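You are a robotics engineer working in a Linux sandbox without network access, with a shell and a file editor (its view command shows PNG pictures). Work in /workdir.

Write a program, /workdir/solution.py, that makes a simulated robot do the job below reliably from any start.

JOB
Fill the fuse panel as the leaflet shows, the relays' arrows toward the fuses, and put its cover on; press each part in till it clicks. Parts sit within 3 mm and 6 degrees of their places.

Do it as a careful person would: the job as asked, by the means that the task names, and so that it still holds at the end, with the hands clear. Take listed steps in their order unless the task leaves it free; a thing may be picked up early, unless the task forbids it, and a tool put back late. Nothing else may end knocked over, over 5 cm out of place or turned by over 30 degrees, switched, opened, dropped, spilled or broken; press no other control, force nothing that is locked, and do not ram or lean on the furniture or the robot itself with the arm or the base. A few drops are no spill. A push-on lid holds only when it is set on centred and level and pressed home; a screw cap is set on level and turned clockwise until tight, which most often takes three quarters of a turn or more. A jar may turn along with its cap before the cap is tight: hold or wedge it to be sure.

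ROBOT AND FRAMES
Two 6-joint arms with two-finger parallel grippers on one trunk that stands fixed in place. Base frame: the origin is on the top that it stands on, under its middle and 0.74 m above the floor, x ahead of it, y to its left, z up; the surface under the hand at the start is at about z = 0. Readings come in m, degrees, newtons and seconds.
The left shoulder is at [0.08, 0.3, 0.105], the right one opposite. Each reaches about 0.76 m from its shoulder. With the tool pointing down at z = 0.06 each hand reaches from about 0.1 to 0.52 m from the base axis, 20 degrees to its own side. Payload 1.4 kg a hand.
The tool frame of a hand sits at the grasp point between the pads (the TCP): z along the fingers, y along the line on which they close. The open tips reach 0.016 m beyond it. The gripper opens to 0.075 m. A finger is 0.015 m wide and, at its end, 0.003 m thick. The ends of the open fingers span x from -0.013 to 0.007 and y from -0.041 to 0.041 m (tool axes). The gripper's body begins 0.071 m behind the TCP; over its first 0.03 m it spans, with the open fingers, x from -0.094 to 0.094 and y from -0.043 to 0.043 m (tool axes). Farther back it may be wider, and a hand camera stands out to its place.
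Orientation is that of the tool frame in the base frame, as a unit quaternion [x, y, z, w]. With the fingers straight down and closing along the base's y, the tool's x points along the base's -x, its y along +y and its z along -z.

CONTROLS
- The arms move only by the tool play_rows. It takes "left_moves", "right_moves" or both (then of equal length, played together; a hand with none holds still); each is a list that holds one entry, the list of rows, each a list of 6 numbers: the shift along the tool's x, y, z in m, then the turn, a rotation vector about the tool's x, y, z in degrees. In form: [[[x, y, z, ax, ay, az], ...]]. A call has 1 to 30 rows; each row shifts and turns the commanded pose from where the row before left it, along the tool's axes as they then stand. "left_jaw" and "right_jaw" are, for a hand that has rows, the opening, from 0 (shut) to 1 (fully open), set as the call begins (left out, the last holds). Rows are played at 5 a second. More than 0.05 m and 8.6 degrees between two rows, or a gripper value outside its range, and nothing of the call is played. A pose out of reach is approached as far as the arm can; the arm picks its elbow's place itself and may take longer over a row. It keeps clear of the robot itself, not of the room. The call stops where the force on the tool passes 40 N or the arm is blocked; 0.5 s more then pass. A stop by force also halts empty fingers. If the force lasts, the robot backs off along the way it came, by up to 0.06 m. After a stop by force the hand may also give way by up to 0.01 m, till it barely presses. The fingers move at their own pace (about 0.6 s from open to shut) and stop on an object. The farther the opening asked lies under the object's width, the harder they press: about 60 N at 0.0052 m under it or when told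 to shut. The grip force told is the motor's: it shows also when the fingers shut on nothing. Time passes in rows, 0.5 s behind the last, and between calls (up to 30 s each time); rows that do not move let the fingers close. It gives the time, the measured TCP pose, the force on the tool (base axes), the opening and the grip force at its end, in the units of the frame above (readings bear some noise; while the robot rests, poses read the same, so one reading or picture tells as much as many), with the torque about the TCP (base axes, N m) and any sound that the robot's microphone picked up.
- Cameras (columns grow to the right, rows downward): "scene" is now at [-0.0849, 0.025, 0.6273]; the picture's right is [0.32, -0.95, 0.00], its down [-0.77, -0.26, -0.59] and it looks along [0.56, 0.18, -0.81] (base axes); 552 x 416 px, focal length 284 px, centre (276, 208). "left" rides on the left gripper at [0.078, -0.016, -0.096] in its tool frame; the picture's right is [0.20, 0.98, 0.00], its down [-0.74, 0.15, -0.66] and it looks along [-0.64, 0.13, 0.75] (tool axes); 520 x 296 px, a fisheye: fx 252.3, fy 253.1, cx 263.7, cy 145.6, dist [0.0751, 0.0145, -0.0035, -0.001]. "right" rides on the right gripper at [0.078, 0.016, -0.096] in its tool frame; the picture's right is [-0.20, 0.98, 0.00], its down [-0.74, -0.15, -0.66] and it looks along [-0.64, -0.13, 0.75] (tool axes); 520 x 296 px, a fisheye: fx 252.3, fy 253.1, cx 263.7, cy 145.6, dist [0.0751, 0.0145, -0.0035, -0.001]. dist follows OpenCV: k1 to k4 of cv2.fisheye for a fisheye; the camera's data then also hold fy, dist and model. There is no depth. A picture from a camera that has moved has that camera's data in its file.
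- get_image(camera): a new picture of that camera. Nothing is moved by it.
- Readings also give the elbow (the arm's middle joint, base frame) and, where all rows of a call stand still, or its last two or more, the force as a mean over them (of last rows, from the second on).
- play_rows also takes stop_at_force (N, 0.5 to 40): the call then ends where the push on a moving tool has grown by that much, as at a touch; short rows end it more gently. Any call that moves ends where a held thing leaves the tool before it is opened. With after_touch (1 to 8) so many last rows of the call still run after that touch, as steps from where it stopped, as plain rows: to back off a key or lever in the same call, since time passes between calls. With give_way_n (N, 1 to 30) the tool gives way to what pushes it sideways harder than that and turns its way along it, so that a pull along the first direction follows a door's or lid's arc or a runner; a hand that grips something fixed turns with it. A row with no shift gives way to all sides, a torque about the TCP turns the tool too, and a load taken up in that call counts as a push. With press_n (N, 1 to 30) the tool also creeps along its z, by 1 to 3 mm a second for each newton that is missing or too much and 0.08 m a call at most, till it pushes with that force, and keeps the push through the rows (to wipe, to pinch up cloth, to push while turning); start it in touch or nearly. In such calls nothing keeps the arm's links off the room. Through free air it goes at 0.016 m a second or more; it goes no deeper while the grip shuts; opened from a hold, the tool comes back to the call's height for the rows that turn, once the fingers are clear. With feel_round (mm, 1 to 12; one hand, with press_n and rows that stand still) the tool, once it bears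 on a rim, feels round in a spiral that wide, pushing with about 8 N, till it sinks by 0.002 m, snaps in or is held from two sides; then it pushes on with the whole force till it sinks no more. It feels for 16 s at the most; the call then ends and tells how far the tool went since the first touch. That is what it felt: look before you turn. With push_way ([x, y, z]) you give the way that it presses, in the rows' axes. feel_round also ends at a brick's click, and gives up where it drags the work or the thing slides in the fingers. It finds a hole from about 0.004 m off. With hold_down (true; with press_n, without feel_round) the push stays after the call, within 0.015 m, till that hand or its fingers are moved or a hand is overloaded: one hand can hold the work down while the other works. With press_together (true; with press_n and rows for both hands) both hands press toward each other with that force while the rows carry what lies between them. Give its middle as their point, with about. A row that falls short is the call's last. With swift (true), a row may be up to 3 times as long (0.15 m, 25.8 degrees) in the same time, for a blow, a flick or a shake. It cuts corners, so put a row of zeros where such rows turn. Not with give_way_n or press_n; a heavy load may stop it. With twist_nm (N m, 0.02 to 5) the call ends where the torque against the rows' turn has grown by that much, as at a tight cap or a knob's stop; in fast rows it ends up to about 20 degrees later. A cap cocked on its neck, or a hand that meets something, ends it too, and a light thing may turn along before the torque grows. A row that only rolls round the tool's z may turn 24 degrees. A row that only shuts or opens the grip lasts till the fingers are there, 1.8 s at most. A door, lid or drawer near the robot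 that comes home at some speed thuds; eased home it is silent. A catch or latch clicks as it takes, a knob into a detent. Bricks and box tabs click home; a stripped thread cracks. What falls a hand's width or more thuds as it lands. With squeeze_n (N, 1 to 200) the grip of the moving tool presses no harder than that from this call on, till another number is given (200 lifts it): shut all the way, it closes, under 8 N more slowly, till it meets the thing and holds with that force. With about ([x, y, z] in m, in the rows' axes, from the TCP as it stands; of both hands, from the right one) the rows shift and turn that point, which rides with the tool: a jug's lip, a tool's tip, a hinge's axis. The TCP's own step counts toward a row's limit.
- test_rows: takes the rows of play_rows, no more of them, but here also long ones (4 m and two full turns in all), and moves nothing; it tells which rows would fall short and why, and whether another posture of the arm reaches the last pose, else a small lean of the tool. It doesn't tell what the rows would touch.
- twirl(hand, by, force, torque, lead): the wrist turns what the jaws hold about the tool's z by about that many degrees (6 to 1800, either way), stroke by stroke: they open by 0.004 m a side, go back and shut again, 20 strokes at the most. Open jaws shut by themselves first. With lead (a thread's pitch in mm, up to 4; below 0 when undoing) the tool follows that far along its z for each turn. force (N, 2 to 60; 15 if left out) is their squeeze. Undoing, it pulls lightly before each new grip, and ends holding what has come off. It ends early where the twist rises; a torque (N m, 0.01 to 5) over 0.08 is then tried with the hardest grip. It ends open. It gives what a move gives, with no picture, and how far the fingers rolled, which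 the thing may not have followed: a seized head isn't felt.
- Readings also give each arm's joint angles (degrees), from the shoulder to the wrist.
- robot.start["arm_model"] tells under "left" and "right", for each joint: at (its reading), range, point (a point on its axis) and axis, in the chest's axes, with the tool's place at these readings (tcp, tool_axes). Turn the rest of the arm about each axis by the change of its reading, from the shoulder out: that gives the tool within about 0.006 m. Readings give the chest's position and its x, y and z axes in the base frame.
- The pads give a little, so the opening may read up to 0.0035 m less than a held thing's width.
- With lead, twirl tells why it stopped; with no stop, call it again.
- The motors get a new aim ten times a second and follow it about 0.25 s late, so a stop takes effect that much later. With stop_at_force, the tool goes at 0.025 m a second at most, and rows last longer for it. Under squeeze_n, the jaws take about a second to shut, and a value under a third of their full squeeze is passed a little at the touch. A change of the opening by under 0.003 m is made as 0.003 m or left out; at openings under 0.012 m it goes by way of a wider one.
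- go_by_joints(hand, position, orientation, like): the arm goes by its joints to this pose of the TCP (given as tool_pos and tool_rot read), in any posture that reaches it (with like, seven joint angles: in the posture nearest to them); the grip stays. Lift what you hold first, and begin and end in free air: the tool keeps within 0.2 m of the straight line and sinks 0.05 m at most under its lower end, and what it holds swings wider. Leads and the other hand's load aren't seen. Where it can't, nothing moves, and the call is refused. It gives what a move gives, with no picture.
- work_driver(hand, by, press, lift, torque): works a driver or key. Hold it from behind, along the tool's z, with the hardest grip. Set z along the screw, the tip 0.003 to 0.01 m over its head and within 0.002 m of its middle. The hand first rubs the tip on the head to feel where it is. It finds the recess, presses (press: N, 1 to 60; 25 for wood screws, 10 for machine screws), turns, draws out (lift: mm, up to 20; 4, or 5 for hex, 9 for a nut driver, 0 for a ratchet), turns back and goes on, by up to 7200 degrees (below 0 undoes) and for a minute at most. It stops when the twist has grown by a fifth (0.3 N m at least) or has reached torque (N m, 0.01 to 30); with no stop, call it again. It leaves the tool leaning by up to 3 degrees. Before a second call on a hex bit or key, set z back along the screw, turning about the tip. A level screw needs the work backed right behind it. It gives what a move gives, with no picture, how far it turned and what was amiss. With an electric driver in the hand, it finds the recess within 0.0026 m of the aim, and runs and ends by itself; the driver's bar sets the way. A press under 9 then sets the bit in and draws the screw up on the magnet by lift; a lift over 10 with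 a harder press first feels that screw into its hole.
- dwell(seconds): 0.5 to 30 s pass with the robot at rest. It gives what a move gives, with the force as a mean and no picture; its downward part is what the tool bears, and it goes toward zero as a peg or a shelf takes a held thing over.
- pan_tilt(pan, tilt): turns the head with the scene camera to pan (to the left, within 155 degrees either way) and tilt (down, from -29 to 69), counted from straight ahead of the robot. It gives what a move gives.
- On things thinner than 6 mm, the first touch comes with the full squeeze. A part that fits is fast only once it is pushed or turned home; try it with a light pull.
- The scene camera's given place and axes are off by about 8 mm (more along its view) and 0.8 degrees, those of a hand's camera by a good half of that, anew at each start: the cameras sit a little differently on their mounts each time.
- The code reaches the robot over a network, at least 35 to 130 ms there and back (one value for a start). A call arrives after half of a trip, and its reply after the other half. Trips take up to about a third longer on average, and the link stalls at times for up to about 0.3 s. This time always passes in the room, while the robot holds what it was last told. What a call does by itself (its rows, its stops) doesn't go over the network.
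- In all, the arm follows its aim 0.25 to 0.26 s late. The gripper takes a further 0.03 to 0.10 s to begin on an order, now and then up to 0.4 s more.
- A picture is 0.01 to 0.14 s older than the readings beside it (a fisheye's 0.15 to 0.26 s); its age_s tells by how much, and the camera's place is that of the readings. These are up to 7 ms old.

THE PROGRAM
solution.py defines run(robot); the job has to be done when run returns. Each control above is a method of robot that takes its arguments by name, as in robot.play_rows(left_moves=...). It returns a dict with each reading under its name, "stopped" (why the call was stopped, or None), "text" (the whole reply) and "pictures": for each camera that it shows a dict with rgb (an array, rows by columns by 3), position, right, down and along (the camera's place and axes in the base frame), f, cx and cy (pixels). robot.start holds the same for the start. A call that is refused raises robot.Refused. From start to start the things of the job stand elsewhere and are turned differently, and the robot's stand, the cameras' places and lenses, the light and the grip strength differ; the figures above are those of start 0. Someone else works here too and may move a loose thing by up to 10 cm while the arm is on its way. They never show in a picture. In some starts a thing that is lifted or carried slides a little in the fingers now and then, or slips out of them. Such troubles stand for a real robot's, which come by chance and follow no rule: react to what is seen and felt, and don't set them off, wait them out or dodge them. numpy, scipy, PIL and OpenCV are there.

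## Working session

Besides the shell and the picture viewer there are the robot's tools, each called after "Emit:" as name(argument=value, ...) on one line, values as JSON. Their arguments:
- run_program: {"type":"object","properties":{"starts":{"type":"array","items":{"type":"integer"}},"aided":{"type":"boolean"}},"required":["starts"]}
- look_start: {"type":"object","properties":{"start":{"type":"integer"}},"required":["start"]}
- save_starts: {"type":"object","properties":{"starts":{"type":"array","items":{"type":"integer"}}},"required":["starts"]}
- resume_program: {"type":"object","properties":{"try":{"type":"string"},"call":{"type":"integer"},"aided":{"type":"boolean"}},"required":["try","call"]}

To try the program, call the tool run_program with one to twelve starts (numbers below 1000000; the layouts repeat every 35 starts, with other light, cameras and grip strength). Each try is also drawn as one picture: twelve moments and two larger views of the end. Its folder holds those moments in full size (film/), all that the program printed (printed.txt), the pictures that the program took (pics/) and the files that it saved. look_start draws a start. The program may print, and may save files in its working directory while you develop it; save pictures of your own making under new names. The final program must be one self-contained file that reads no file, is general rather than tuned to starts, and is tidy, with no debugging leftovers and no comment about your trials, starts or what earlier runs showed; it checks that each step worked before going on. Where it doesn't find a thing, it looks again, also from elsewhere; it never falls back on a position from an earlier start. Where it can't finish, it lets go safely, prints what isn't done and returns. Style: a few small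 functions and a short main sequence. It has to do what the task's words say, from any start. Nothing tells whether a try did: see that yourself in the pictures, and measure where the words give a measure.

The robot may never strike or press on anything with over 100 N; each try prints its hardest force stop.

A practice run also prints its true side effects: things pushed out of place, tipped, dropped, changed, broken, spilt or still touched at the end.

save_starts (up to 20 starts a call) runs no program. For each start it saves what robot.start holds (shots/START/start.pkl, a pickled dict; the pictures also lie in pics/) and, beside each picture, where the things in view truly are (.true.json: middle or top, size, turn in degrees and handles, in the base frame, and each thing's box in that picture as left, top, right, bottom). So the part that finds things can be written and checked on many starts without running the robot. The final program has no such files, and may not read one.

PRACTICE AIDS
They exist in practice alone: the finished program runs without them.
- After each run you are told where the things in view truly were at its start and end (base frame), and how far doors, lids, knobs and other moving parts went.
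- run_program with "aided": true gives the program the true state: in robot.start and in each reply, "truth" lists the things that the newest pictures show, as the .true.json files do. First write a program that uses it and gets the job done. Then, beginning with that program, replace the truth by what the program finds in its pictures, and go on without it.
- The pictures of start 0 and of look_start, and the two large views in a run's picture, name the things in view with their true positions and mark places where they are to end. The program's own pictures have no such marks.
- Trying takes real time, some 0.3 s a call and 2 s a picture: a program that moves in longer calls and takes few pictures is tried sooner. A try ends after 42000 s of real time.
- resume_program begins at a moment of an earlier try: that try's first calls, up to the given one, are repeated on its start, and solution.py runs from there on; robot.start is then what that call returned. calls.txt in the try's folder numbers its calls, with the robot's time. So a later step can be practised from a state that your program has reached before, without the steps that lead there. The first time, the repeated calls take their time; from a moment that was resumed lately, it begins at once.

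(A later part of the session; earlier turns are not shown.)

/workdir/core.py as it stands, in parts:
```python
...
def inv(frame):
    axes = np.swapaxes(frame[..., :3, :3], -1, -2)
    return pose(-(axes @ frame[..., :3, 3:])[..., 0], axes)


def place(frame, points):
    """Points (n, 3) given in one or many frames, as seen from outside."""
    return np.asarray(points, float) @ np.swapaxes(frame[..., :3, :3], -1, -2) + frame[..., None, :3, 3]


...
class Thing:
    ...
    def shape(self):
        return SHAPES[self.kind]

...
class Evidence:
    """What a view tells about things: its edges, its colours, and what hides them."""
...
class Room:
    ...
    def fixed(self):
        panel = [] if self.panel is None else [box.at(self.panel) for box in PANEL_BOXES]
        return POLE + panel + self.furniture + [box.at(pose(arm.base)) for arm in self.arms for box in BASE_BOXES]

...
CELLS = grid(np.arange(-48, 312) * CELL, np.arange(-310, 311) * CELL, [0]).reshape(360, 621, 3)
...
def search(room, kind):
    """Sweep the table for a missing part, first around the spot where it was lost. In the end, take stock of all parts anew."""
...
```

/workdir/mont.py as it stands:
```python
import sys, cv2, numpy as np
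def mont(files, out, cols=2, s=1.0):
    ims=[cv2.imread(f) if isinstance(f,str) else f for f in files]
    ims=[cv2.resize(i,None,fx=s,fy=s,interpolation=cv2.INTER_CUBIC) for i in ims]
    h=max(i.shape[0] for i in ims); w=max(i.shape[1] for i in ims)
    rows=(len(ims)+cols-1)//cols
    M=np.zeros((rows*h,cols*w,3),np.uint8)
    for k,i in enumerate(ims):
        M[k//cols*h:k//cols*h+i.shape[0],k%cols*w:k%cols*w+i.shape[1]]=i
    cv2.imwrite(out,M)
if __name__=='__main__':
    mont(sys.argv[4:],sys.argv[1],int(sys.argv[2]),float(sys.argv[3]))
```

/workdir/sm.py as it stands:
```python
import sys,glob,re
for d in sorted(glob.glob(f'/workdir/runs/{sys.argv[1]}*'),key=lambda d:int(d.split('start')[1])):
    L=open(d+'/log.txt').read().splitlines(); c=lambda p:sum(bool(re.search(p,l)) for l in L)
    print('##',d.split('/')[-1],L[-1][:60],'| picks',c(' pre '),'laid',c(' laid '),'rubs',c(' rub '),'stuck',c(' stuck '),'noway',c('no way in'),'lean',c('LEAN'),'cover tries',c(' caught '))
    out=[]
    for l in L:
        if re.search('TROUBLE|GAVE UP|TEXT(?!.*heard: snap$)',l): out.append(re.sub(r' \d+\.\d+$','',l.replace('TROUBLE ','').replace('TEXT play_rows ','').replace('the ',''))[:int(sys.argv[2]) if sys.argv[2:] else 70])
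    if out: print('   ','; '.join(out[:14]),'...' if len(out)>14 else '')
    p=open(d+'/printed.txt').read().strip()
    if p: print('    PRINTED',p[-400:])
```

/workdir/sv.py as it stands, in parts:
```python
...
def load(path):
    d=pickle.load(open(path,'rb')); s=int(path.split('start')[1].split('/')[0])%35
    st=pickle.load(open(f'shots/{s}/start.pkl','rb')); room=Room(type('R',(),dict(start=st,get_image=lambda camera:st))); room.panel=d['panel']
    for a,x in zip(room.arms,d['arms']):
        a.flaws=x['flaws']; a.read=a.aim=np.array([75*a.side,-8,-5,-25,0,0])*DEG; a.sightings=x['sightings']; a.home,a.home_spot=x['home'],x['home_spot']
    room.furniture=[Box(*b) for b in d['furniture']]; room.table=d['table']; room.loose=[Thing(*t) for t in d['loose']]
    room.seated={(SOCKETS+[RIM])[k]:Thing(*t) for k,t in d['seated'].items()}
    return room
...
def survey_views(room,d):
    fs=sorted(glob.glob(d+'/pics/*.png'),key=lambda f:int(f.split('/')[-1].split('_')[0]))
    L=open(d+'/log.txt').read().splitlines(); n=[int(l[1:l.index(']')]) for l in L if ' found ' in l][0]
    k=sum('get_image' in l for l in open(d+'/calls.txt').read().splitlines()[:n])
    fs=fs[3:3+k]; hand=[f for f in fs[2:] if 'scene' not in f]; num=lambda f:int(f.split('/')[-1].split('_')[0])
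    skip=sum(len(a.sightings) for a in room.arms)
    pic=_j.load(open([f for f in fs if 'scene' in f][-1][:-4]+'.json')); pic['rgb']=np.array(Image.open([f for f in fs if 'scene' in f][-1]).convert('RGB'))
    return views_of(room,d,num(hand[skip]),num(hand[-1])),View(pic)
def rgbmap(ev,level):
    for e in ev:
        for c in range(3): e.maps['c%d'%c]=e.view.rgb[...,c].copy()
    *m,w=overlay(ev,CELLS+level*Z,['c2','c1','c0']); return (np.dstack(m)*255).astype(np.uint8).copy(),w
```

```bash
cd /workdir && cat runs/059_start135/printed.txt | tail -3; grep -n "found\|searched\|stock\|TROUBLE" runs/059_start135/log.txt | cut -c1-220 | head -70; ls runs/059_start135; python3 sm.py 059 60 | cut -c1-200 | head -60
```

```text
2:[195] found cover red red orange orange yellow yellow yellow green green green blue grey grey white white grey
214:[1032] searched blue 5
215:[1080] searched blue 15
216:[1148] searched blue 31
217:[1148] stock 16
337:[1556] TROUBLE the left hand met something on its way to the green part 2522.8
360:[1644] searched blue 4
361:[1682] searched blue 13
363:[1758] searched blue 30
364:[1758] stock 17
482:[2187] searched blue 3
483:[2228] searched blue 13
484:[2287] searched blue 26
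485:[2287] stock 17
486:[2306] searched blue 4 [343.4 -4.9 53.8] 0.74 7.6
487:[2346] searched blue 14
488:[2408] searched blue 28
489:[2408] stock 17
490:[2427] searched blue 4 [357.5 19.8 57.6] 0.83 6.78
491:[2467] searched blue 14
492:[2541] searched blue 31
493:[2541] stock 17
494:[2560] searched blue 4
495:[2600] searched blue 14
496:[2665] searched blue 29
497:[2665] stock 17
498:[2684] searched blue 4
499:[2720] searched blue 13 [342.4 -4.9 53.8] 1.03 9.66
501:[2735] TROUBLE a part is not where it was 4236.7
502:[2761] searched blue 6
503:[2805] searched blue 16
504:[2875] searched blue 32
505:[2875] stock 17
506:[2899] searched blue 6
507:[2943] searched blue 16
508:[3013] searched blue 32
509:[3013] stock 17
510:[3039] searched blue 6
511:[3082] searched blue 16
513:[3150] searched blue 32
514:[3150] stock 17
515:[3174] searched blue 6
516:[3217] searched blue 16
517:[3287] searched blue 32
518:[3287] stock 17
519:[3307] searched blue 5
520:[3351] searched blue 15
521:[3415] searched blue 30
522:[3415] stock 17
523:[3437] searched blue 5
524:[3478] searched blue 14
525:[3539] searched blue 28
526:[3539] stock 17
527:[3560] searched blue 5
528:[3606] searched blue 15
529:[3667] searched blue 29
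530:[3667] stock 17
531:[3692] searched blue 6
532:[3740] searched blue 17
533:[3812] searched blue 34
534:[3812] stock 17
calls.txt
data.pk
film
film.png
i0.state
i1.state
i10.state
i11.state
i12.state
i13.state
i14.state
i15.state
i2.state
i3.state
i4.state
i5.state
i6.state
i7.state
i8.state
i9.state
k.state
k1.state
k10.state
k11.state
k12.state
k13.state
k14.state
k15.state
k16.state
k2.state
k3.state
k4.state
k5.state
k6.state
k7.state
k8.state
k9.state
log.txt
pics
printed.txt
s0209_pre.jpg
s0209_pre.pkl
s0236_pre.jpg
s0236_pre.pkl
s0248_part.jpg
s0248_part.pkl
s0256_part.jpg
s0256_part.pkl
s0264_part.jpg
s0264_part.pkl
s0269_part.jpg
s0269_part.pkl
s0276_part.jpg
s0276_part.pkl
s0281_part.jpg
s0281_part.pkl
s0284_part.jpg
s0284_part.pkl
s0296_part.jpg
s0296_part.pkl
s0316_seat.jpg
s0316_seat.pkl
s0332_pre.jpg
s0332_pre.pkl
s0342_part.jpg
s0342_part.pkl
s0350_part.jpg
s0350_part.pkl
s0358_part.jpg
s0358_part.pkl
s0363_part.jpg
s0363_part.pkl
s0370_part.jpg
s0370_part.pkl
s0375_part.jpg
s0375_part.pkl
s0382_part.jpg
s0382_part.pkl
s0387_part.jpg
s0387_part.pkl
s0418_pre.jpg
s0418_pre.pkl
s0430_part.jpg
s0430_part.pkl
s0435_part.jpg
s0435_part.pkl
s0442_part.jpg
s0442_part.pkl
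s0452_part.jpg
s0452_part.pkl
s0456_part.jpg
s0456_part.pkl
s0468_part.jpg
s0468_part.pkl
s0488_seat.jpg
s0488_seat.pkl
s0502_pre.jpg
s0502_pre.pkl
s0510_part.jpg
s0510_part.pkl
s0518_part.jpg
s0518_part.pkl
s0524_part.jpg
s0524_part.pkl
s0536_part.jpg
s0536_part.pkl
s0556_seat.jpg
s0556_seat.pkl
s0569_pre.jpg
s0569_pre.pkl
s0581_part.jpg
s0581_part.pkl
s0587_part.jpg
s0587_part.pkl
s0595_part.jpg
s0595_part.pkl
s0600_part.jpg
s0600_part.pkl
s0608_part.jpg
s0608_part.pkl
s0613_part.jpg
s0613_part.pkl
s0619_part.jpg
s0619_part.pkl
s0631_part.jpg
s0631_part.pkl
s0651_seat.jpg
s0651_seat.pkl
s0667_pre.jpg
s0667_pre.pkl
s0679_part.jpg
s0679_part.pkl
s0687_part.jpg
s0687_part.pkl
s0695_part.jpg
s0695_part.pkl
s0701_part.jpg
s0701_part.pkl
s0708_part.jpg
s0708_part.pkl
s0714_part.jpg
s0714_part.pkl
s0722_part.jpg
s0722_part.pkl
s0727_part.jpg
s0727_part.pkl
s0750_pre.jpg
s0750_pre.pkl
s0760_part.jpg
s0760_part.pkl
s0766_part.jpg
s0766_part.pkl
s0774_part.jpg
s0774_part.pkl
s0780_part.jpg
s0780_part.pkl
s0788_part.jpg
s0788_part.pkl
s0794_part.jpg
s0794_part.pkl
s0802_part.jpg
s0802_part.pkl
s0808_part.jpg
s0808_part.pkl
s0835_pre.jpg
s0835_pre.pkl
s0847_part.jpg
s0847_part.pkl
s0852_part.jpg
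s0852_part.pkl
s0859_part.jpg
s0859_part.pkl
s0865_part.jpg
s0865_part.pkl
s0873_part.jpg
s0873_part.pkl
s0879_part.jpg
s0879_part.pkl
s0886_part.jpg
s0886_part.pkl
s0892_part.jpg
s0892_part.pkl
s0916_pre.jpg
s0916_pre.pkl
s0927_part.jpg
s0927_part.pkl
s0932_part.jpg
s0932_part.pkl
s0940_part.jpg
s0940_part.pkl
s0945_part.jpg
s0945_part.pkl
s0952_part.jpg
s0952_part.pkl
s0957_part.jpg
s0957_part.pkl
s0965_part.jpg
s0965_part.pkl
s0970_part.jpg
s0970_part.pkl
s0976_part.jpg
s0976_part.pkl
s0988_part.jpg
s0988_part.pkl
s1007_seat.jpg
s1007_seat.pkl
s1160_pre.jpg
s1160_pre.pkl
s1172_part.jpg
s1172_part.pkl
s1180_part.jpg
s1180_part.pkl
s1183_part.jpg
s1183_part.pkl
s1195_part.jpg
s1195_part.pkl
s1213_seat.jpg
s1213_seat.pkl
s1230_pre.jpg
s1230_pre.pkl
s1240_part.jpg
s1240_part.pkl
s1248_part.jpg
s1248_part.pkl
s1254_part.jpg
s1254_part.pkl
s1266_part.jpg
s1266_part.pkl
s1285_seat.jpg
s1285_seat.pkl
s1298_pre.jpg
s1298_pre.pkl
s1306_part.jpg
s1306_part.pkl
s1313_part.jpg
s1313_part.pkl
s1319_part.jpg
s1319_part.pkl
s1331_part.jpg
s1331_part.pkl
s1351_seat.jpg
s1351_seat.pkl
s1375_pre.jpg
s1375_pre.pkl
s1387_part.jpg
s1387_part.pkl
s1394_part.jpg
s1394_part.pkl
s1400_part.jpg
s1400_part.pkl
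s1412_part.jpg
s1412_part.pkl
s1427_seat.jpg
s1427_seat.pkl
s1447_pre.jpg
s1447_pre.pkl
s1475_pre.jpg
s1475_pre.pkl
s1485_part.jpg
s1485_part.pkl
s1492_part.jpg
s1492_part.pkl
s1497_part.jpg
s1497_part.pkl
s1509_part.jpg
s1509_part.pkl
s1529_seat.jpg
s1529_seat.pkl
s1550_pre.jpg
s1550_pre.pkl
s1570_pre.jpg
s1570_pre.pkl
s1582_part.jpg
s1582_part.pkl
s1589_part.jpg
s1589_part.pkl
s1593_part.jpg
s1593_part.pkl
s1606_part.jpg
s1606_part.pkl
s1623_seat.jpg
s1623_seat.pkl
s1774_pre.jpg
s1774_pre.pkl
s1786_part.jpg
s1786_part.pkl
s1793_part.jpg
s1793_part.pkl
s1798_part.jpg
s1798_part.pkl
s1810_part.jpg
s1810_part.pkl
s1831_seat.jpg
s1831_seat.pkl
s1847_pre.jpg
s1847_pre.pkl
s1859_part.jpg
s1859_part.pkl
s1866_part.jpg
s1866_part.pkl
s1872_part.jpg
s1872_part.pkl
s1884_part.jpg
s1884_part.pkl
s1903_seat.jpg
s1903_seat.pkl
s1923_pre.jpg
s1923_pre.pkl
s1934_part.jpg
s1934_part.pkl
s1941_part.jpg
s1941_part.pkl
s1947_part.jpg
s1947_part.pkl
s1959_part.jpg
s1959_part.pkl
s1975_seat.jpg
s1975_seat.pkl
s1991_pre.jpg
s1991_pre.pkl
s2023_pre.jpg
s2023_pre.pkl
s2035_part.jpg
s2035_part.pkl
s2043_part.jpg
s2043_part.pkl
s2047_part.jpg
s2047_part.pkl
s2059_part.jpg
s2059_part.pkl
s2079_seat.jpg
s2079_seat.pkl
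s2098_pre.jpg
s2098_pre.pkl
s2114_pre.jpg
s2114_pre.pkl
s2126_part.jpg
s2126_part.pkl
s2133_part.jpg
s2133_part.pkl
s2139_part.jpg
s2139_part.pkl
s2151_part.jpg
s2151_part.pkl
s2170_seat.jpg
s2170_seat.pkl
solution.py
## 059_start131 [1802] END 18 2773.3 cpu 326 MB 270 | picks 24 laid 4 rubs 17 stuck 0 noway 0 lean 2 cover tries 1
    [244]  left hand out of reach, approached as far as arm can:; [244] left arm fell short; [1268] row 15 (left hand): held thing left tool; [1268] left arm was stopped: stopped in row 15 (left hand)
## 059_start135 [3815] END 16 5772.6 cpu 673 MB 300 | picks 24 laid 7 rubs 16 stuck 0 noway 0 lean 3 cover tries 0
    [1556] left hand met something on its way to green part; [2735] a part is not where it was; [3812] GAVE UP a part would not go into its place 
## 059_start136 [1935] END 18 2997.4 cpu 340 MB 250 | picks 28 laid 10 rubs 17 stuck 0 noway 0 lean 2 cover tries 1
    [640] grey part is not where it was; [655] a part is not where it was; [817] right hand missed green part; [940] right hand missed yellow part; [1241] right hand missed orange part 
## 059_start137 [1707] END 18 2587.2 cpu 268 MB 253 | picks 22 laid 4 rubs 17 stuck 0 noway 0 lean 0 cover tries 1
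    [354] row 13 (left hand): force on tool passed its limit at ; [354] left arm was stopped: stopped in row 13 (left hand): f; [443] white part is not where it was; [444]  right hand out of reach, ap
## 059_start138 [2240] END 18 3415.3 cpu 341 MB 248 | picks 33 laid 13 rubs 17 stuck 0 noway 0 lean 2 cover tries 8
    [1529] left hand missed yellow part; [1644] left hand missed red part; [1655] no hand can get at blue part; [1699] left hand missed blue part 
## 059_start139 [1896] END 18 2898.7 cpu 283 MB 243 | picks 30 laid 10 rubs 17 stuck 0 noway 0 lean 4 cover tries 1
    [522] a part is not where it was; [534] a part is not where it was; [727] left hand met something on its way to blue part; [953] row 23 (left hand): held thing left tool; [953] left arm was stoppe
## 059_start140 [1898] END 18 2912.9 cpu 326 MB 242 | picks 29 laid 10 rubs 17 stuck 0 noway 0 lean 3 cover tries 1
    [1772] row 6 (right hand): held thing left tool; [1772] right arm was stopped: stopped in row 6 (right hand): 
```

View /workdir/runs/059_start135/film.png

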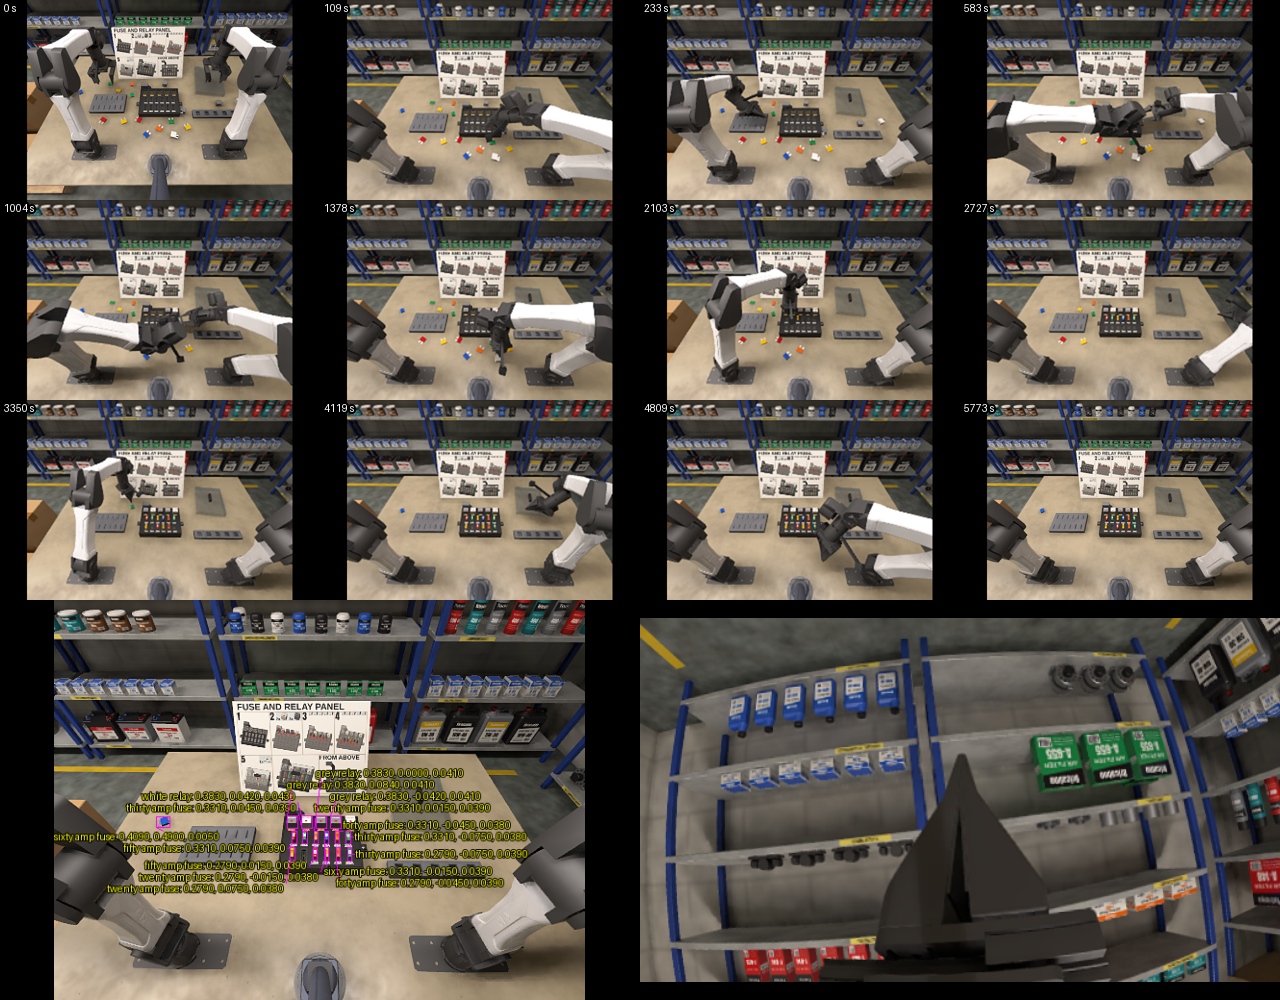

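```bash
cd /workdir && mkdir -p keep135 && cp runs/059_start135/pics/{0,1,2}[0-9][0-9]_* keep135/ 2>/dev/null; sed -n 1,150p src/60_survey.py; cat > t135.py <<'E'
from sv import *
d='runs/059_start135'
room=load(d+'/k.state')
views,scene=survey_views(room,d)
fur=room.furniture; room.furniture=[]
ev=[Evidence(v,room.fixed()) for v in views]
room.furniture=fur
m,w=rgbmap(ev,0)
cs,_=cv2.findContours(np.uint8(room.table),cv2.RETR_LIST,cv2.CHAIN_APPROX_SIMPLE)
cv2.drawContours(m,cs,-1,(0,0,255),1)
cv2.imwrite('v/t135.png',cv2.resize(m[::-1,::-1],None,fx=2,fy=2))
print(len(views),m.shape)
E
python3 t135.py
```

```text
# ---------------------------------------------------------------- finding things

CELL = 2.5 * MM
CELLS = grid(np.arange(-48, 312) * CELL, np.arange(-310, 311) * CELL, [0]).reshape(360, 621, 3)


def overlay(evidence, points, names):
    """Maps of the table: for each name the mean over the views that show a point, and last their weight."""
    sums = np.zeros((len(names) + 1,) + points.shape[:-1], np.float32)
    for one in evidence:
        rough = one.view.shows(one.view.pixels(points[::8, ::8]), -20) & (norm(points[::8, ::8] - one.eye) < 0.45)
        if rough.any():
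            area = tuple(slice(max(8 * index.min() - 8, 0), 8 * index.max() + 8) for index in np.nonzero(rough))
            pixels, seen = one.in_sight(points[area])
            weight = seen * (0.04 * (one.eye[2] - points[area][..., 2]).clip(0) / norm(one.eye - points[area]) ** 3) ** 2
            sums[(slice(None),) + area] += [weight * one.read(name, pixels) for name in names] + [weight]
    return [*(sums[:-1] / (sums[-1] + 1e-5)), sums[-1]]


def match_outline(chart, half, region, yaws):
    """Where in a region of a map a rectangle stands out most from its surroundings; gives its frame and how clearly."""
    offsets, cells = grid(*[np.arange(-48, 49) * 2 * CELL] * 2, [0]), CELLS[::2, ::2]
    allowed, best = region.distance(cells) < 0.05, (np.eye(4), -1)
    for yaw in yaws:
        away = Box(spin(Z, yaw), np.append(half[:2], 1)).distance(offsets).reshape(97, 97)
        inside, ring = (away < 0) & (away > -0.04), (away > 0) & (away < 0.02)
        scores = allowed * cv2.filter2D(np.float32(chart[::2, ::2]), -1, inside / inside.sum() - ring / ring.sum())
        if scores.max() > best[1]:
            best = (pose(cells.reshape(-1, 3)[scores.argmax()], turn(Z, yaw)), scores.max())
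    return best


def nearest_views(evidence, point, count):
    """The views that show a point best."""
    around = point + grid(*[(-0.02, 0, 0.02)] * 2, [0])[None]
    worth = [one.in_sight(around)[1].mean() ** 3 * (one.eye - point)[2] / norm(one.eye - point) ** 3 for one in evidence]
    return [evidence[i] for i in np.argsort(worth)[::-1][:count] if worth[i] > 0]


def footprint(box):
    """Which cells of the map lie under a box."""
    mask = np.zeros(CELLS.shape[:2], np.uint8)
    corners = (box.corners() - CELLS[0, 0])[:, 1::-1] / CELL
    return cv2.fillConvexPoly(mask, cv2.convexHull(np.int32(corners * 16)), 1, shift=4) > 0


def plain_chart(evidence, level, known):
    """A map of what is neither bare table nor coloured nor one of the known boxes."""
    plain, weight = overlay(evidence, CELLS + level * Z, ['plain'])
    return np.where(weight > 1e-3, plain, 0.5) * ~np.any([footprint(Box(box.frame, box.half + 8 * MM)) for box in known], 0)


def find_block(evidence, chart, kind, region, yaws):
    """A tray or the cover, lying on the table somewhere in a region."""
    frame, clear = match_outline(chart, SHAPES[kind].half, region, yaws)
    thing = Thing(kind, frame @ pose(SHAPES[kind].length * Z) @ HEAD_UP)
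    for spread in (8, 3):
        thing.frame = refine(nearest_views(evidence, thing.middle, 6), thing, thing.frame, (spread, spread, 0, 0, 0, spread / 2))[0]
    return thing if clear > 0.3 else None


def find_furniture(room, evidence):
    """Boxes around the leaflet and the trays."""
    chart = plain_chart(evidence, 0, room.fixed()) * (place(inv(room.panel), CELLS)[..., 0] > 0.15)
    region = Box.spanning((190, 280), (-100, 300), (-40, -40)).at(room.panel)
    foot = match_outline(chart, np.array([0.02, 0.213]), region, np.arange(-20, 21, 2) * DEG)[0] @ pose(-0.023 * X)
    boxes = [Box.spanning((0, 300), (-222, 222), (0, 60)).at(foot),
             Box.spanning((0, 80), (-222, 222), (0, 290)).at(foot @ spin(Y, 27 * DEG))]
    chart = plain_chart(evidence, 10 * MM, room.fixed())
    for kind, x, y in (('fuse tray', -10, 290), ('relay tray', -80, -305)):
        tray = find_block(evidence, chart, kind, Box.spanning((x, x), (y, y), (-40, -40)).at(room.panel), np.arange(-12, 13, 4) * DEG)
        boxes += tray.boxes if tray else []
    return boxes


def find_cover(room, evidence, region):
    return find_block(evidence, plain_chart(evidence, 15 * MM, room.fixed()), 'cover', region, np.arange(-90, 90, 4) * DEG)


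def find_table(room, evidence):
    """Which cells of the map lie on the table and within reach."""
    bare, weight = overlay(evidence, CELLS, ['bare'])
    bare = cv2.morphologyEx(np.uint8((bare > 0.7) & (weight > 1e-3)), cv2.MORPH_OPEN, np.ones((15, 15)))
    near = Box.spanning((-250, 200), (-450, 450), (0, 1)).at(room.panel)
    _, patches = cv2.connectedComponents(bare | footprint(near))
    ours = patches == patches[footprint(near)][0]
    hull = cv2.fillConvexPoly(np.zeros_like(bare), cv2.convexHull(cv2.findNonZero(np.uint8(ours))), 1)
    return (cv2.erode(hull, np.ones((13, 13)), borderValue=0) > 0) & np.any([norm(CELLS - arm.base) < 0.64 for arm in room.arms], 0)


def fit_part(evidence, kind, spot, level):
    """The part at rest on a level that best explains one view around a spot."""
    thing, shape = Thing(kind, None), SHAPES[kind]
    # On a side, on the next side, on its head, and upright.
    rests = [(spin(Y, 90 * DEG), shape.half[0]), (spin(X, 90 * DEG), shape.half[1]), (np.eye(4), shape.half[2]),
             (HEAD_UP, shape.half[2] if level else shape.length - shape.half[2])]
    trials, fits = grid(*[np.arange(-7, 8, 3.5) * MM] * 2, np.arange(24) * 15 * DEG), []
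    for rest, height in rests:
        middle = (level + height) * Z + evidence.view.on_level(evidence.view.pixels(spot), level + height) * [1, 1, 0]
        frames = pose(middle + trials * [1, 1, 0], turn(Z, trials[:, 2])) @ rest @ inv(shape.boxes[0].frame)
        scores = agreement([evidence], thing, frames).reshape(-1, 24)
        fits += [(scores[:, yaw].max(), frames[24 * scores[:, yaw].argmax() + yaw]) for yaw in range(24)
                 if scores[:, yaw].max() >= scores[:, [yaw - 1, (yaw + 1) % 24]].max()]
    fits.sort(key=lambda f: -f[0])
    fits = [refine([evidence], thing, frame, (2.5, 2.5, 0, 0, 0, 6), rounds=6, count=60) for _, frame in fits[:8]]
    thing.frame, thing.score = max(fits, key=lambda f: f[1])
    thing.likeness = likeness([evidence], thing)
    if shape is RELAY:
        thing.kind = relay_kind(evidence, thing)
    return thing


def fit_leaning(evidence, thing):
    """Let a part take any attitude, if that explains several views much better than a rest does."""
    random, body = np.random.default_rng(0), inv(thing.shape.boxes[0].frame)
    middle = thing.middle
    trials = pose(middle + random.normal(0, 4 * MM, (6000, 3)), Rotation.random(6000, random_state=0).as_matrix()) @ body
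    scores = np.concatenate([agreement(evidence, thing, frames) for frames in np.split(trials, 6)])
    fits = [refine(evidence, thing, frame, (3, 3, 3, 12, 12, 12), rounds=8) for frame in [thing.frame, *trials[np.argsort(-scores)[:9]]]]
    frame, score = refine(evidence, thing, max(fits, key=lambda f: f[1])[0], (2, 2, 2, 5, 5, 5))
    resting, least = refine(evidence, thing, thing.frame, (2, 2, 1, 0, 0, 4))
    thing.frame = frame if score > least + 0.15 * abs(least) else resting


def relay_kind(evidence, thing):
    """Grey or white, by how light a relay's upper face is against the table around it."""
    spots, outward = thing.shape.faces
    upper = place(thing.frame, spots)[np.argsort(-outward @ thing.frame[2, :3])[:4]]
    angles = np.arange(24) * 15 * DEG
    pixels, seen = evidence.in_sight((thing.middle * [1, 1, 0] + 0.045 * turn(Z, angles) @ X)[None])
    bare = seen * evidence.read('bare', pixels) > 0.5
    table = np.median(evidence.read('light', pixels)[bare]) if bare.sum() > 3 else 0.45
    return 'white' if np.median(evidence.read('light', evidence.view.pixels(upper[None]))) > 1.12 * table else 'grey'


def family(kind):
    return 'grey' if kind == 'white' else kind


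def lacking(room, kind):
    """How many parts of a kind's family are not accounted for."""
    needed, known = (sum(family(one.kind) == family(kind) for one in some) for some in (SOCKETS, room.things()))
    return needed - known


def certain(thing):
    return thing.likeness > 0.75 and thing.score > 9 or thing.likeness > 1.15 and thing.score > 3

23 (360, 621, 3)
```

View /workdir/v/t135.png

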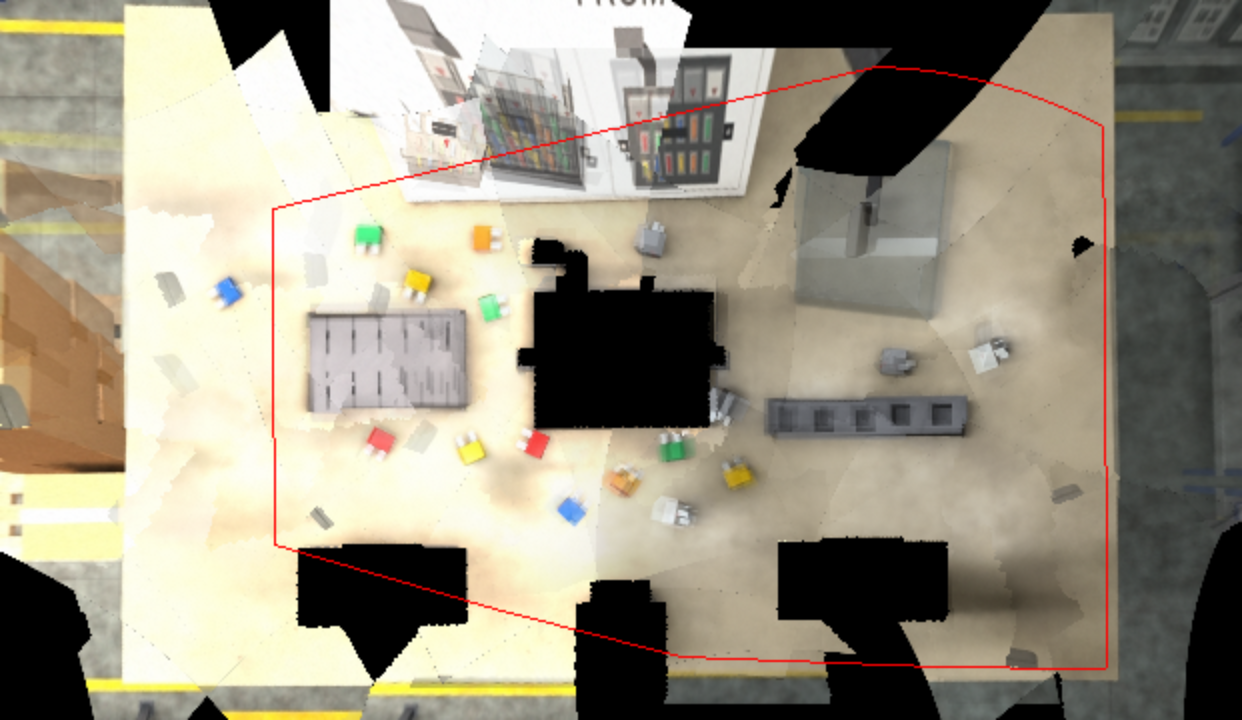

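```bash
cd /workdir && cat src/20_cam.py; sed -n 1,206p src/35_parts.py
```

```text
# ---------------------------------------------------------------- pictures

class View:
    """A picture together with the best known pose of its camera."""

    def __init__(self, picture, frame=None):
        self.rgb = np.asarray(picture['rgb'], np.uint8)
        self.focal = np.array([picture['f'], picture.get('fy', picture['f'])])
        self.centre = np.array([picture['cx'], picture['cy']])
        self.dist = picture.get('dist')
        if frame is None:
            axes = np.array([picture['right'], picture['down'], picture['along']]).T
            frame = pose(picture['position'], Rotation.from_matrix(axes).as_matrix())
        self.frame = frame

    def stretch(self, angle):
        return 1 + angle ** 2 * np.polyval(self.dist[::-1], angle ** 2)

    def project(self, local):
        if self.dist is None:
            return local[..., :2] / np.maximum(local[..., 2:], 1e-3) * self.focal + self.centre
        radius = norm(local[..., :2])[..., None] + 1e-12
        angle = np.minimum(np.arctan2(radius, local[..., 2:]), 1.5)
        return local[..., :2] / radius * angle * self.stretch(angle) * self.focal + self.centre

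    def pixels(self, points):
        return self.project((points - self.frame[:3, 3]) @ self.frame[:3, :3])

    def rays(self, pixels):
        flat = (np.asarray(pixels, float) - self.centre) / self.focal
        depth = np.ones(flat.shape[:-1] + (1,))
        if self.dist is not None:
            angle = bent = norm(flat)[..., None] + 1e-12
            for _ in range(10):
                angle = bent / self.stretch(angle)
            flat, depth = flat / bent * np.sin(angle), np.cos(angle)
        return unit(np.concatenate([flat, depth], -1)) @ self.frame[:3, :3].T

    def on_level(self, pixels, height):
        rays = self.rays(pixels)
        return self.frame[:3, 3] + rays * (height - self.frame[2, 3]) / np.minimum(rays[..., 2:], -1e-3)

    def shows(self, pixels, margin=0):
        return ((pixels >= margin) & (pixels <= np.array(self.rgb.shape[1::-1]) - 1 - margin)).all(-1)

    def flatten(self, image, frame, half, step):
        """The plane z = 0 of a frame as a map: rows run along its x, columns along its y."""
        xs, ys = (np.arange(-round(h / step), round(h / step) + 1) * step for h in half)
        spots = self.pixels(place(frame, grid(xs, ys, [0]))).reshape(len(xs), len(ys), 2)
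        return cv2.remap(np.float32(image), spots.astype(np.float32), None, cv2.INTER_CUBIC)


def peak(scores):
    """The best score of a match and its offset from the middle, in fractions of cells."""
    cell = np.array(np.unravel_index(scores.argmax(), scores.shape))
    if (cell == 0).any() or (cell == np.array(scores.shape) - 1).any():
        return 0, np.zeros(2)
    i, j = cell
    fine = [(a - c) / (2 * (a - 2 * b + c) - 1e-9) for a, b, c in (scores[i - 1:i + 2, j], scores[i, j - 1:j + 2])]
    return scores[i, j], cell + fine - (np.array(scores.shape) - 1) / 2


# ---------------------------------------------------------------- the parts and how they look

TABLE_TONE = np.array([1.085, 1, 0.83])
TONES = {'red': (1.17, 0.24, 0.22), 'orange': (1.39, 0.7, 0.24), 'yellow': (1.4, 1.17, 0.22),
         'green': (0.27, 0.91, 0.48), 'blue': (0.26, 0.54, 1.13)}


class Shape:
    """Boxes, the first of them the body, with points on their edges and on the body's faces."""

    def __init__(self, boxes):
        self.boxes = boxes
        self.half = boxes[0].half
        self.length = max(box.corners()[:, 2].max() for box in boxes)
        self.hull = np.concatenate([place(box.frame, grid(*[np.linspace(-h, h, 2 + int(h / 0.016)) for h in box.half])) for box in boxes])
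        edges, faces = [], []
        for box, (i, j, k), (u, v) in itertools.product(boxes, ((0, 1, 2), (1, 2, 0), (2, 0, 1)), grid((-1, 1), (-1, 1))):
            along, first, second = np.eye(3)[[i, j, k]] * [[1], [u], [v]]
            count = min(round(box.half[i] / (1.8 * MM)), 12)
            for share in (np.arange(count) + 0.5) / max(count, 1) * 2 - 1:
                spot = box.frame[:3, 3] + (share * along + first + second) * box.half
                edges.append((spot, along, first, second, [box is boxes[0]] * 3))
            if box is boxes[0]:
                faces += [(box.frame[:3, 3] + (side * along + 0.6 * (first + second)) * box.half, side * along) for side in (-1, 1)]
        self.edges, self.faces = np.swapaxes(np.array(edges, float), 0, 1), np.swapaxes(np.array(faces), 0, 1)


# A part's frame lies in the middle of its head, with z toward the blades. A relay's arrow points along x.
FUSE = Shape([Box.spanning((-4.45, 4.45), (-14.6, 14.6), (0, 21.6))]
             + [Box.spanning((-0.4, 0.4), (y - 4, y + 4), (21.6, 34.3)) for y in (-8.1, 8.1)])
RELAY = Shape([Box.spanning((-13.85, 13.85), (-13.85, 13.85), (0, 26)), Box.spanning((-9.4, -8.6), (-3.2, 3.2), (26, 38))]
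              + [Box.spanning((x - 3.2, x + 3.2), (y - 0.4, y + 0.4), (26, 38)) for x, y in ((0, -9), (0, 9), (8, 0))])
# Points of a relay's arrow, for each of the four ways that it may point.
ARROWS = place(spin(Z, np.arange(4) * 90 * DEG), np.array([[6, 0, 0], [4.5, -1.5, 0], [4.5, 1.5, 0], [8, 0, 0]]) * MM).reshape(-1, 3)
COVER = Shape([Box.spanning((-84.7, 84.7), (-109.7, 109.7), (24.5, 54.7)), Box.spanning((-5.5, 5.5), (-29.5, 29.5), (0, 23))])
SHAPES = {**dict.fromkeys(TONES, FUSE), **dict.fromkeys(RELAY_ROW, RELAY), 'cover': COVER,
          'fuse tray': Shape([Box.spanning((-60, 60), (-95.5, 95.5), (0, 18))]),
          'relay tray': Shape([Box.spanning((-21.5, 21.5), (-125, 125), (0, 18))])}
HEAD_UP = spin(Y, np.pi)


@dataclass(eq=False)
class Thing:
    kind: str
    frame: np.ndarray
    likeness: float = 0
    score: float = 0

    @property
    def shape(self):
        return SHAPES[self.kind]

    @property
    def boxes(self):
        return [box.at(self.frame) for box in self.shape.boxes]

    @property
    def middle(self):
        return self.boxes[0].frame[:3, 3]


def entry(box, origins, rays):
    """How far each ray runs before it enters the box, in units of its own length; infinite if it misses."""
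    starts, steps = (origins - box.frame[:3, 3]) @ box.frame[:3, :3], rays @ box.frame[:3, :3] + 1e-12
    near = ((-np.sign(steps) * box.half - starts) / steps).max(-1)
    far = ((np.sign(steps) * box.half - starts) / steps).min(-1)
    return np.where((far > near) & (near > 0), near, np.inf)


def sample(image, pixels):
    flat = pixels.reshape(-1, pixels.shape[-2], 2).astype(np.float32)
    return cv2.remap(image, flat, None, cv2.INTER_LINEAR).reshape(pixels.shape[:-1] + image.shape[2:])


def ramp(values, low, high):
    return np.clip((values - low) / (high - low), 0, 1)


def table_colour(view):
    """The colour of the bare table in a view, or None if too little of it shows."""
    pixels = view.pixels(grid(np.arange(0, 0.55, 0.008), np.arange(-0.6, 0.6, 0.008), [0]))
    colours = np.float32(sample(view.rgb, pixels[None])[0])
    red, green, blue = np.log(colours + 1).T
    colours = colours[(np.abs(red - green - 0.13) < 0.11) & (np.abs(blue - green + 0.26) < 0.13) & (green > 4) & (red < 5.5)]
    return np.median(colours[colours[:, 1] >= np.median(colours[:, 1])], 0) if len(colours) > 60 else None


def depth_map(view, boxes):
    """For each pixel, how far away the nearest of these boxes is."""
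    height, width = view.rgb.shape[:2]
    eye, rays = view.frame[:3, 3], view.rays(grid(range(0, height, 2), range(0, width, 2))[:, ::-1] + 0.5)
    depth = np.full(len(rays), 9, np.float32)
    for box in boxes:
        middle = box.frame[:3, 3] - eye
        spare = middle @ middle - box.half @ box.half
        near = rays @ middle > (np.sqrt(spare) if spare > 0 else -9)
        depth[near] = np.minimum(depth[near], entry(box, eye, rays[near]))
    return depth.reshape(height // 2, -1).repeat(2, 0).repeat(2, 1)


class Evidence:
    """What a view tells about things: its edges, its colours, and what hides them."""

    def __init__(self, view, screens=()):
        self.view, self.eye = view, view.frame[:3, 3]
        tones = np.log(cv2.GaussianBlur(np.float32(view.rgb), (0, 0), 0.7) + 15)
        dx, dy = (cv2.Sobel(tones, cv2.CV_32F, *order, scale=1 / 8) for order in ((1, 0), (0, 1)))
        dx, dy = (np.dstack([d.mean(-1), 2 * (d - d.mean(-1, keepdims=True))]) for d in (dx, dy))
        self.slopes = np.dstack([(dx * dx - dy * dy).sum(-1), 2 * (dx * dy).sum(-1)])
        known = depth_map(view, screens)
        self.depth = np.minimum(known, cv2.erode(depth_map(view, view.screens), np.ones((5, 5))))
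        tones = cv2.GaussianBlur(np.float32(view.rgb / view.table * TABLE_TONE), (0, 0), 0.8)
        light = tones.mean(-1)
        chroma = (tones - light[..., None]) / (np.minimum(light, 1)[..., None] + 0.03)
        hues = {name: unit(tone - np.mean(tone)) for name, tone in {**TONES, 'table': TABLE_TONE}.items()}
        shares = {name: chroma @ np.float32(hue) for name, hue in hues.items()}
        warmth, strongest = shares.pop('table') / np.maximum(light, 1), np.max(list(shares.values()), 0)
        maps = {name: ramp(share - max(hues[name] @ TABLE_TONE, 0), 0.11, 0.26) * (share == strongest) for name, share in shares.items()}
        plain = (1 - ramp(warmth, 0.08, 0.14)) * (1 - sum(maps.values()))
        pale = plain * np.where(cv2.erode(known, np.ones((7, 7))) < 9, ramp(light, 0.55, 0.75), ramp(light, 0.1, 0.25))
        maps.update(bare=1 - plain - sum(maps.values()), plain=plain, pale=pale, light=light / 2)
        self.maps = {name: np.uint8(255 * values.clip(0, 1)) for name, values in maps.items()}
        self.maps.update(dict.fromkeys(RELAY_ROW, self.maps['pale']))

    def read(self, name, pixels):
        return sample(self.maps.get(name, self.maps['plain']), pixels) / np.float32(255)

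    def in_sight(self, points):
        pixels = self.view.pixels(points)
        return pixels, sample(self.depth, pixels.round()) > norm(points - self.eye) - 2 * MM

    def support(self, thing, frames):
        """For each frame: how well the edges and colours in sight are met, and how much of the thing shows."""
        spots, along, first, second, body = thing.shape.edges
        eyes, body = place(inv(frames), [self.eye]), body[:, 0] > 0
        facing = [((eyes - spots) * side).sum(-1) > 0 for side in (first, second)]
        outline = facing[0] ^ facing[1]
        weights = np.where(outline, 1, 0.5 * facing[0] * body)
        weights[:, ~body] *= np.isinf(entry(thing.shape.boxes[0], spots[~body], eyes - spots[~body]))
        pixels, seen = self.in_sight(place(frames, spots))
        run = self.view.pixels(place(frames, spots + along * MM)) - pixels
        weights *= seen * np.minimum(norm(run), 2) / 2
        (u, v), slopes = np.moveaxis(unit(run), -1, 0), sample(self.slopes, pixels)
        strength = np.sqrt(np.maximum(slopes[..., 0] * (v * v - u * u) - slopes[..., 1] * 2 * u * v, 0))
        met = strength / (strength + 0.05) + 0.5 * np.minimum(strength, 0.5)
        outward = np.where(facing[0], 2.5, -2.5)[..., None] * np.stack([-v, u], -1) * (np.cross(first, second) * along).sum(-1)[:, None]
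        inside, outside = (self.read(thing.kind, pixels + side * outward) for side in (-1, 1))
        met += 0.4 * np.where(body, outline * (inside - outside), outline * (self.read('plain', pixels) - 0.5))
        spots, outward = thing.shape.faces
        pixels, seen = self.in_sight(place(frames, spots))
        share = seen * np.maximum((unit(eyes - spots) * outward).sum(-1), 0)
        likeness = (self.read(thing.kind, pixels) * share).sum(-1) / (share.sum(-1) + 0.1)
        total = ((met + 0.3 * (likeness[:, None] - 0.5)) * weights).sum(-1)
        if thing.shape is RELAY:
            pixels, seen = self.in_sight(place(frames, ARROWS))
            total += 2 * (seen * self.read('red', pixels)).reshape(-1, 4, 4).sum(-1).max(-1) * (eyes[:, 0, 2] < 0)
        return total, weights.sum(-1)


def agreement(evidence, thing, frames):
    """How well the thing in each of these frames explains the views."""
    met, weight = np.sum([one.support(thing, frames) for one in evidence], 0)
    return met - 0.5 * weight


def likeness(evidence, thing):
    """About 1 where the thing is plainly seen in its frame, and under a half where it is not."""
    met, weight = np.sum([one.support(thing, thing.frame[None]) for one in evidence], 0)
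    return met[0] / (weight[0] + 2)


def displaced(thing, frame, steps, axes):
    """The frames that a thing takes by steps (mm and degrees) along and about axes through its middle."""
    middle = pose(thing.shape.boxes[0].frame[:3, 3], frame[:3, :3].T @ axes)
    return frame @ middle @ twist(steps * STEP_UNITS) @ inv(middle)


def refine(evidence, thing, frame, spread, axes=np.eye(3), rounds=12, count=120, start=None):
    """The best frame near the given one, and its score. The spread is in mm and degrees, along and about the axes.
    With a start, given in units of the spread, only its close surroundings are searched."""
    random, free = np.random.default_rng(0), np.flatnonzero(spread)
    mean, cloud = np.zeros(len(free)), np.eye(len(free))
    if start is not None:
        mean, cloud = start[free], np.diag(np.minimum(1.5 / np.take(spread, free), 1) ** 2)
    for _ in range(rounds):
        draws = mean + random.normal(0, 1, (count, len(free))) @ np.linalg.cholesky(cloud).T
        frames = displaced(thing, frame, draws @ np.diag(spread)[free], axes)
        scores = agreement(evidence, thing, frames) - 0.25 * (draws ** 2).sum(1)
        elite = draws[np.argsort(-scores)[:count // 10]]
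        cloud = 0.25 * cloud + 0.75 * (elite - mean).T @ (elite - mean) / len(elite) + 1e-6 * np.eye(len(free))
        mean = elite.mean(0)
    return frames[scores.argmax()], scores.max()


def locate(evidence, thing, spread, axes=np.eye(3)):
    """The best frame within a wide spread around a thing's own, refined from the best of many trials."""
    draws, fits = np.random.default_rng(0).normal(0, 1.25, (4000, 6)) * np.where(np.array(spread) > 2, 1, 0), []
    frames = displaced(thing, thing.frame, draws * spread, axes)
    scores = np.concatenate([agreement(evidence, thing, some) for some in np.split(frames, 4)]) - 0.25 * (draws ** 2).sum(1)
    for _ in range(4):
        best = scores.argmax()
        fits.append(refine(evidence, thing, thing.frame, spread, axes, start=draws[best]))
        scores -= 9 * (norm(frames[:, :3, 3] - frames[best, :3, 3]) < 2.5 * MM)
    return max(fits, key=lambda found: found[1])[0]
```

```bash
cd /workdir && ls keep135 | grep left.png | tr '\n' ' '; python3 mont.py v/l135.png 3 0.8 $(ls keep135/*left.png | sed -n '2p;5p;12,18p')
```

```text
000_left.png 001_left.png 020_left.png 026_left.png 032_left.png 037_left.png 041_left.png 048_left.png 053_left.png 059_left.png 064_left.png 176_left.png 180_left.png 185_left.png 189_left.png 193_left.png 198_left.png 203_left.png 208_left.png 212_left.png 216_left.png 221_left.png 225_left.png 292_left.png 
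```

View /workdir/v/l135.png

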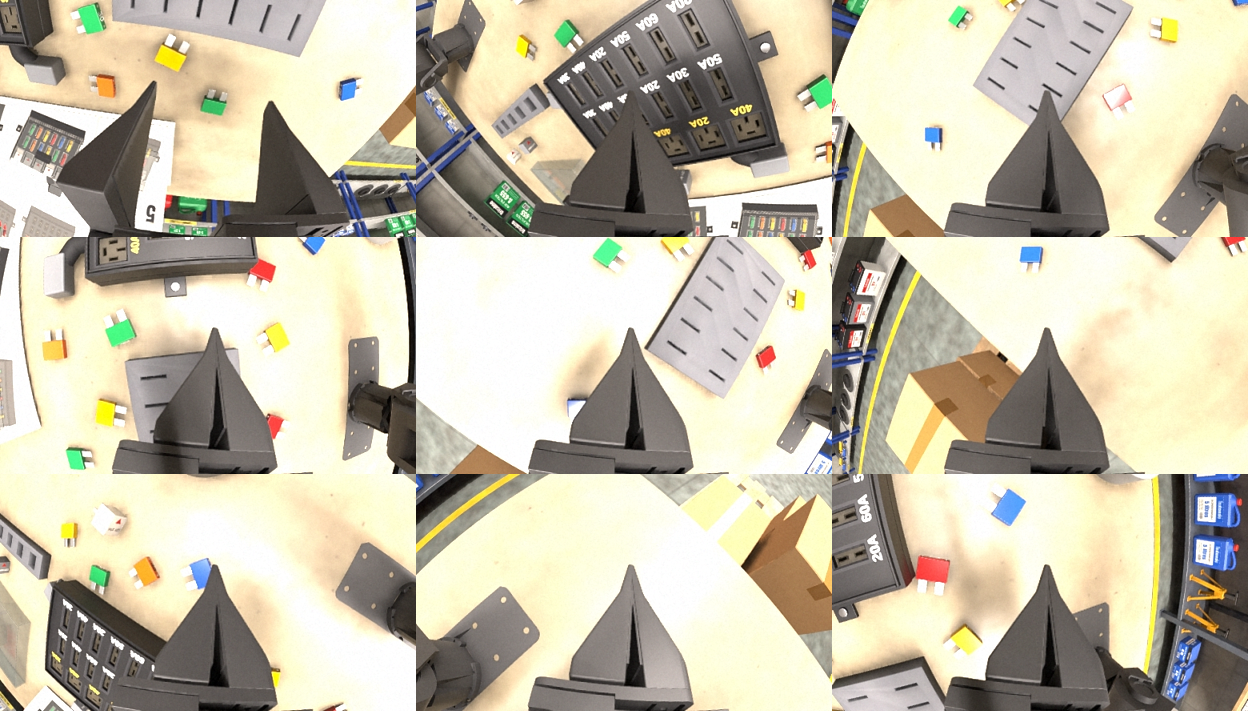

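```bash
cd /workdir && cat > t136.py <<'E'
from sv import *
import re,os
seen={}
for f in glob.glob('shots/*/pics/*_left.png')+glob.glob('runs/*/pics/000_left.png'):
    s=int(re.search(r'(?:shots/|start)(\d+)',f).group(1))
    if s in seen: continue
    o=[]
    for c in ('left','right'):
        im=cv2.imread(f.replace('left',c))
        o.append((im[...,1]>245).mean() if im is not None else -1)
    seen[s]=o
print(len(seen))
for c in (0,1): print([(s,round(o[c],2)) for s,o in sorted(seen.items(),key=lambda x:-x[1][c])[:14]])
ext=[]
for f in sorted(glob.glob('runs/0[45]*_start*/k.state')):
    d=pickle.load(open(f,'rb')); t=d['table']
    if t is None or t.shape!=CELLS.shape[:2]: continue
    p=place(inv(d['panel']),CELLS[t]); ext.append((f.split('/')[1],int(d['panel'][1,3]*1000),int(p[:,1].min()*1000),int(p[:,1].max()*1000),int(p[:,0].min()*1000),int(p[:,0].max()*1000)))
print(len(ext)); print(sorted(ext,key=lambda e:-e[2])[:5]); print(sorted(ext,key=lambda e:e[3])[:5]); print(sorted(ext,key=lambda e:-e[4])[:5]); print(sorted(ext,key=lambda e:e[5])[:5])
E
python3 t136.py; ls shots | wc -l
```

```text
68
[(135, np.float64(0.39)), (123, np.float64(0.09)), (133, np.float64(0.06)), (137, np.float64(0.06)), (11, np.float64(0.05)), (124, np.float64(0.04)), (30, np.float64(0.04)), (20, np.float64(0.04)), (16, np.float64(0.04)), (23, np.float64(0.03)), (25, np.float64(0.03)), (4, np.float64(0.03)), (143, np.float64(0.03)), (8, np.float64(0.03))]
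[(118, np.float64(0.06)), (19, np.float64(0.05)), (23, np.float64(0.05)), (7, np.float64(0.05)), (16, np.float64(0.05)), (136, np.float64(0.04)), (13, np.float64(0.04)), (3, np.float64(0.04)), (24, np.float64(0.04)), (124, np.float64(0.04)), (113, np.float64(0.03)), (9, np.float64(0.03)), (135, np.float64(0.03)), (29, np.float64(0.02))]
67
[('047_start71', -199, -560, 607, -405, 372), ('048_start51', -199, -561, 606, -395, 364), ('053_start111', -201, -561, 608, -392, 366), ('053_start114', -199, -561, 602, -392, 367), ('056_start106', -199, -561, 609, -396, 372)]
[('059_start135', -1, -605, 436, -393, 360), ('053_start122', 199, -612, 554, -405, 375), ('049_start68', 198, -605, 561, -392, 354), ('059_start138', 199, -610, 561, -402, 354), ('049_start69', 200, -607, 562, -393, 362)]
[('047_start97', 0, -604, 605, -340, 414), ('041_start62', 0, -621, 624, -356, 431), ('048_start54', -149, -605, 606, -387, 409), ('057_start124', -150, -609, 613, -387, 405), ('047_start46', -149, -610, 605, -389, 377)]
[('057_start126', -150, -605, 610, -400, 352), ('048_start56', -151, -608, 613, -395, 353), ('049_start68', 198, -605, 561, -392, 354), ('059_start138', 199, -610, 561, -402, 354), ('057_start128', -200, -564, 607, -393, 357)]
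40
```

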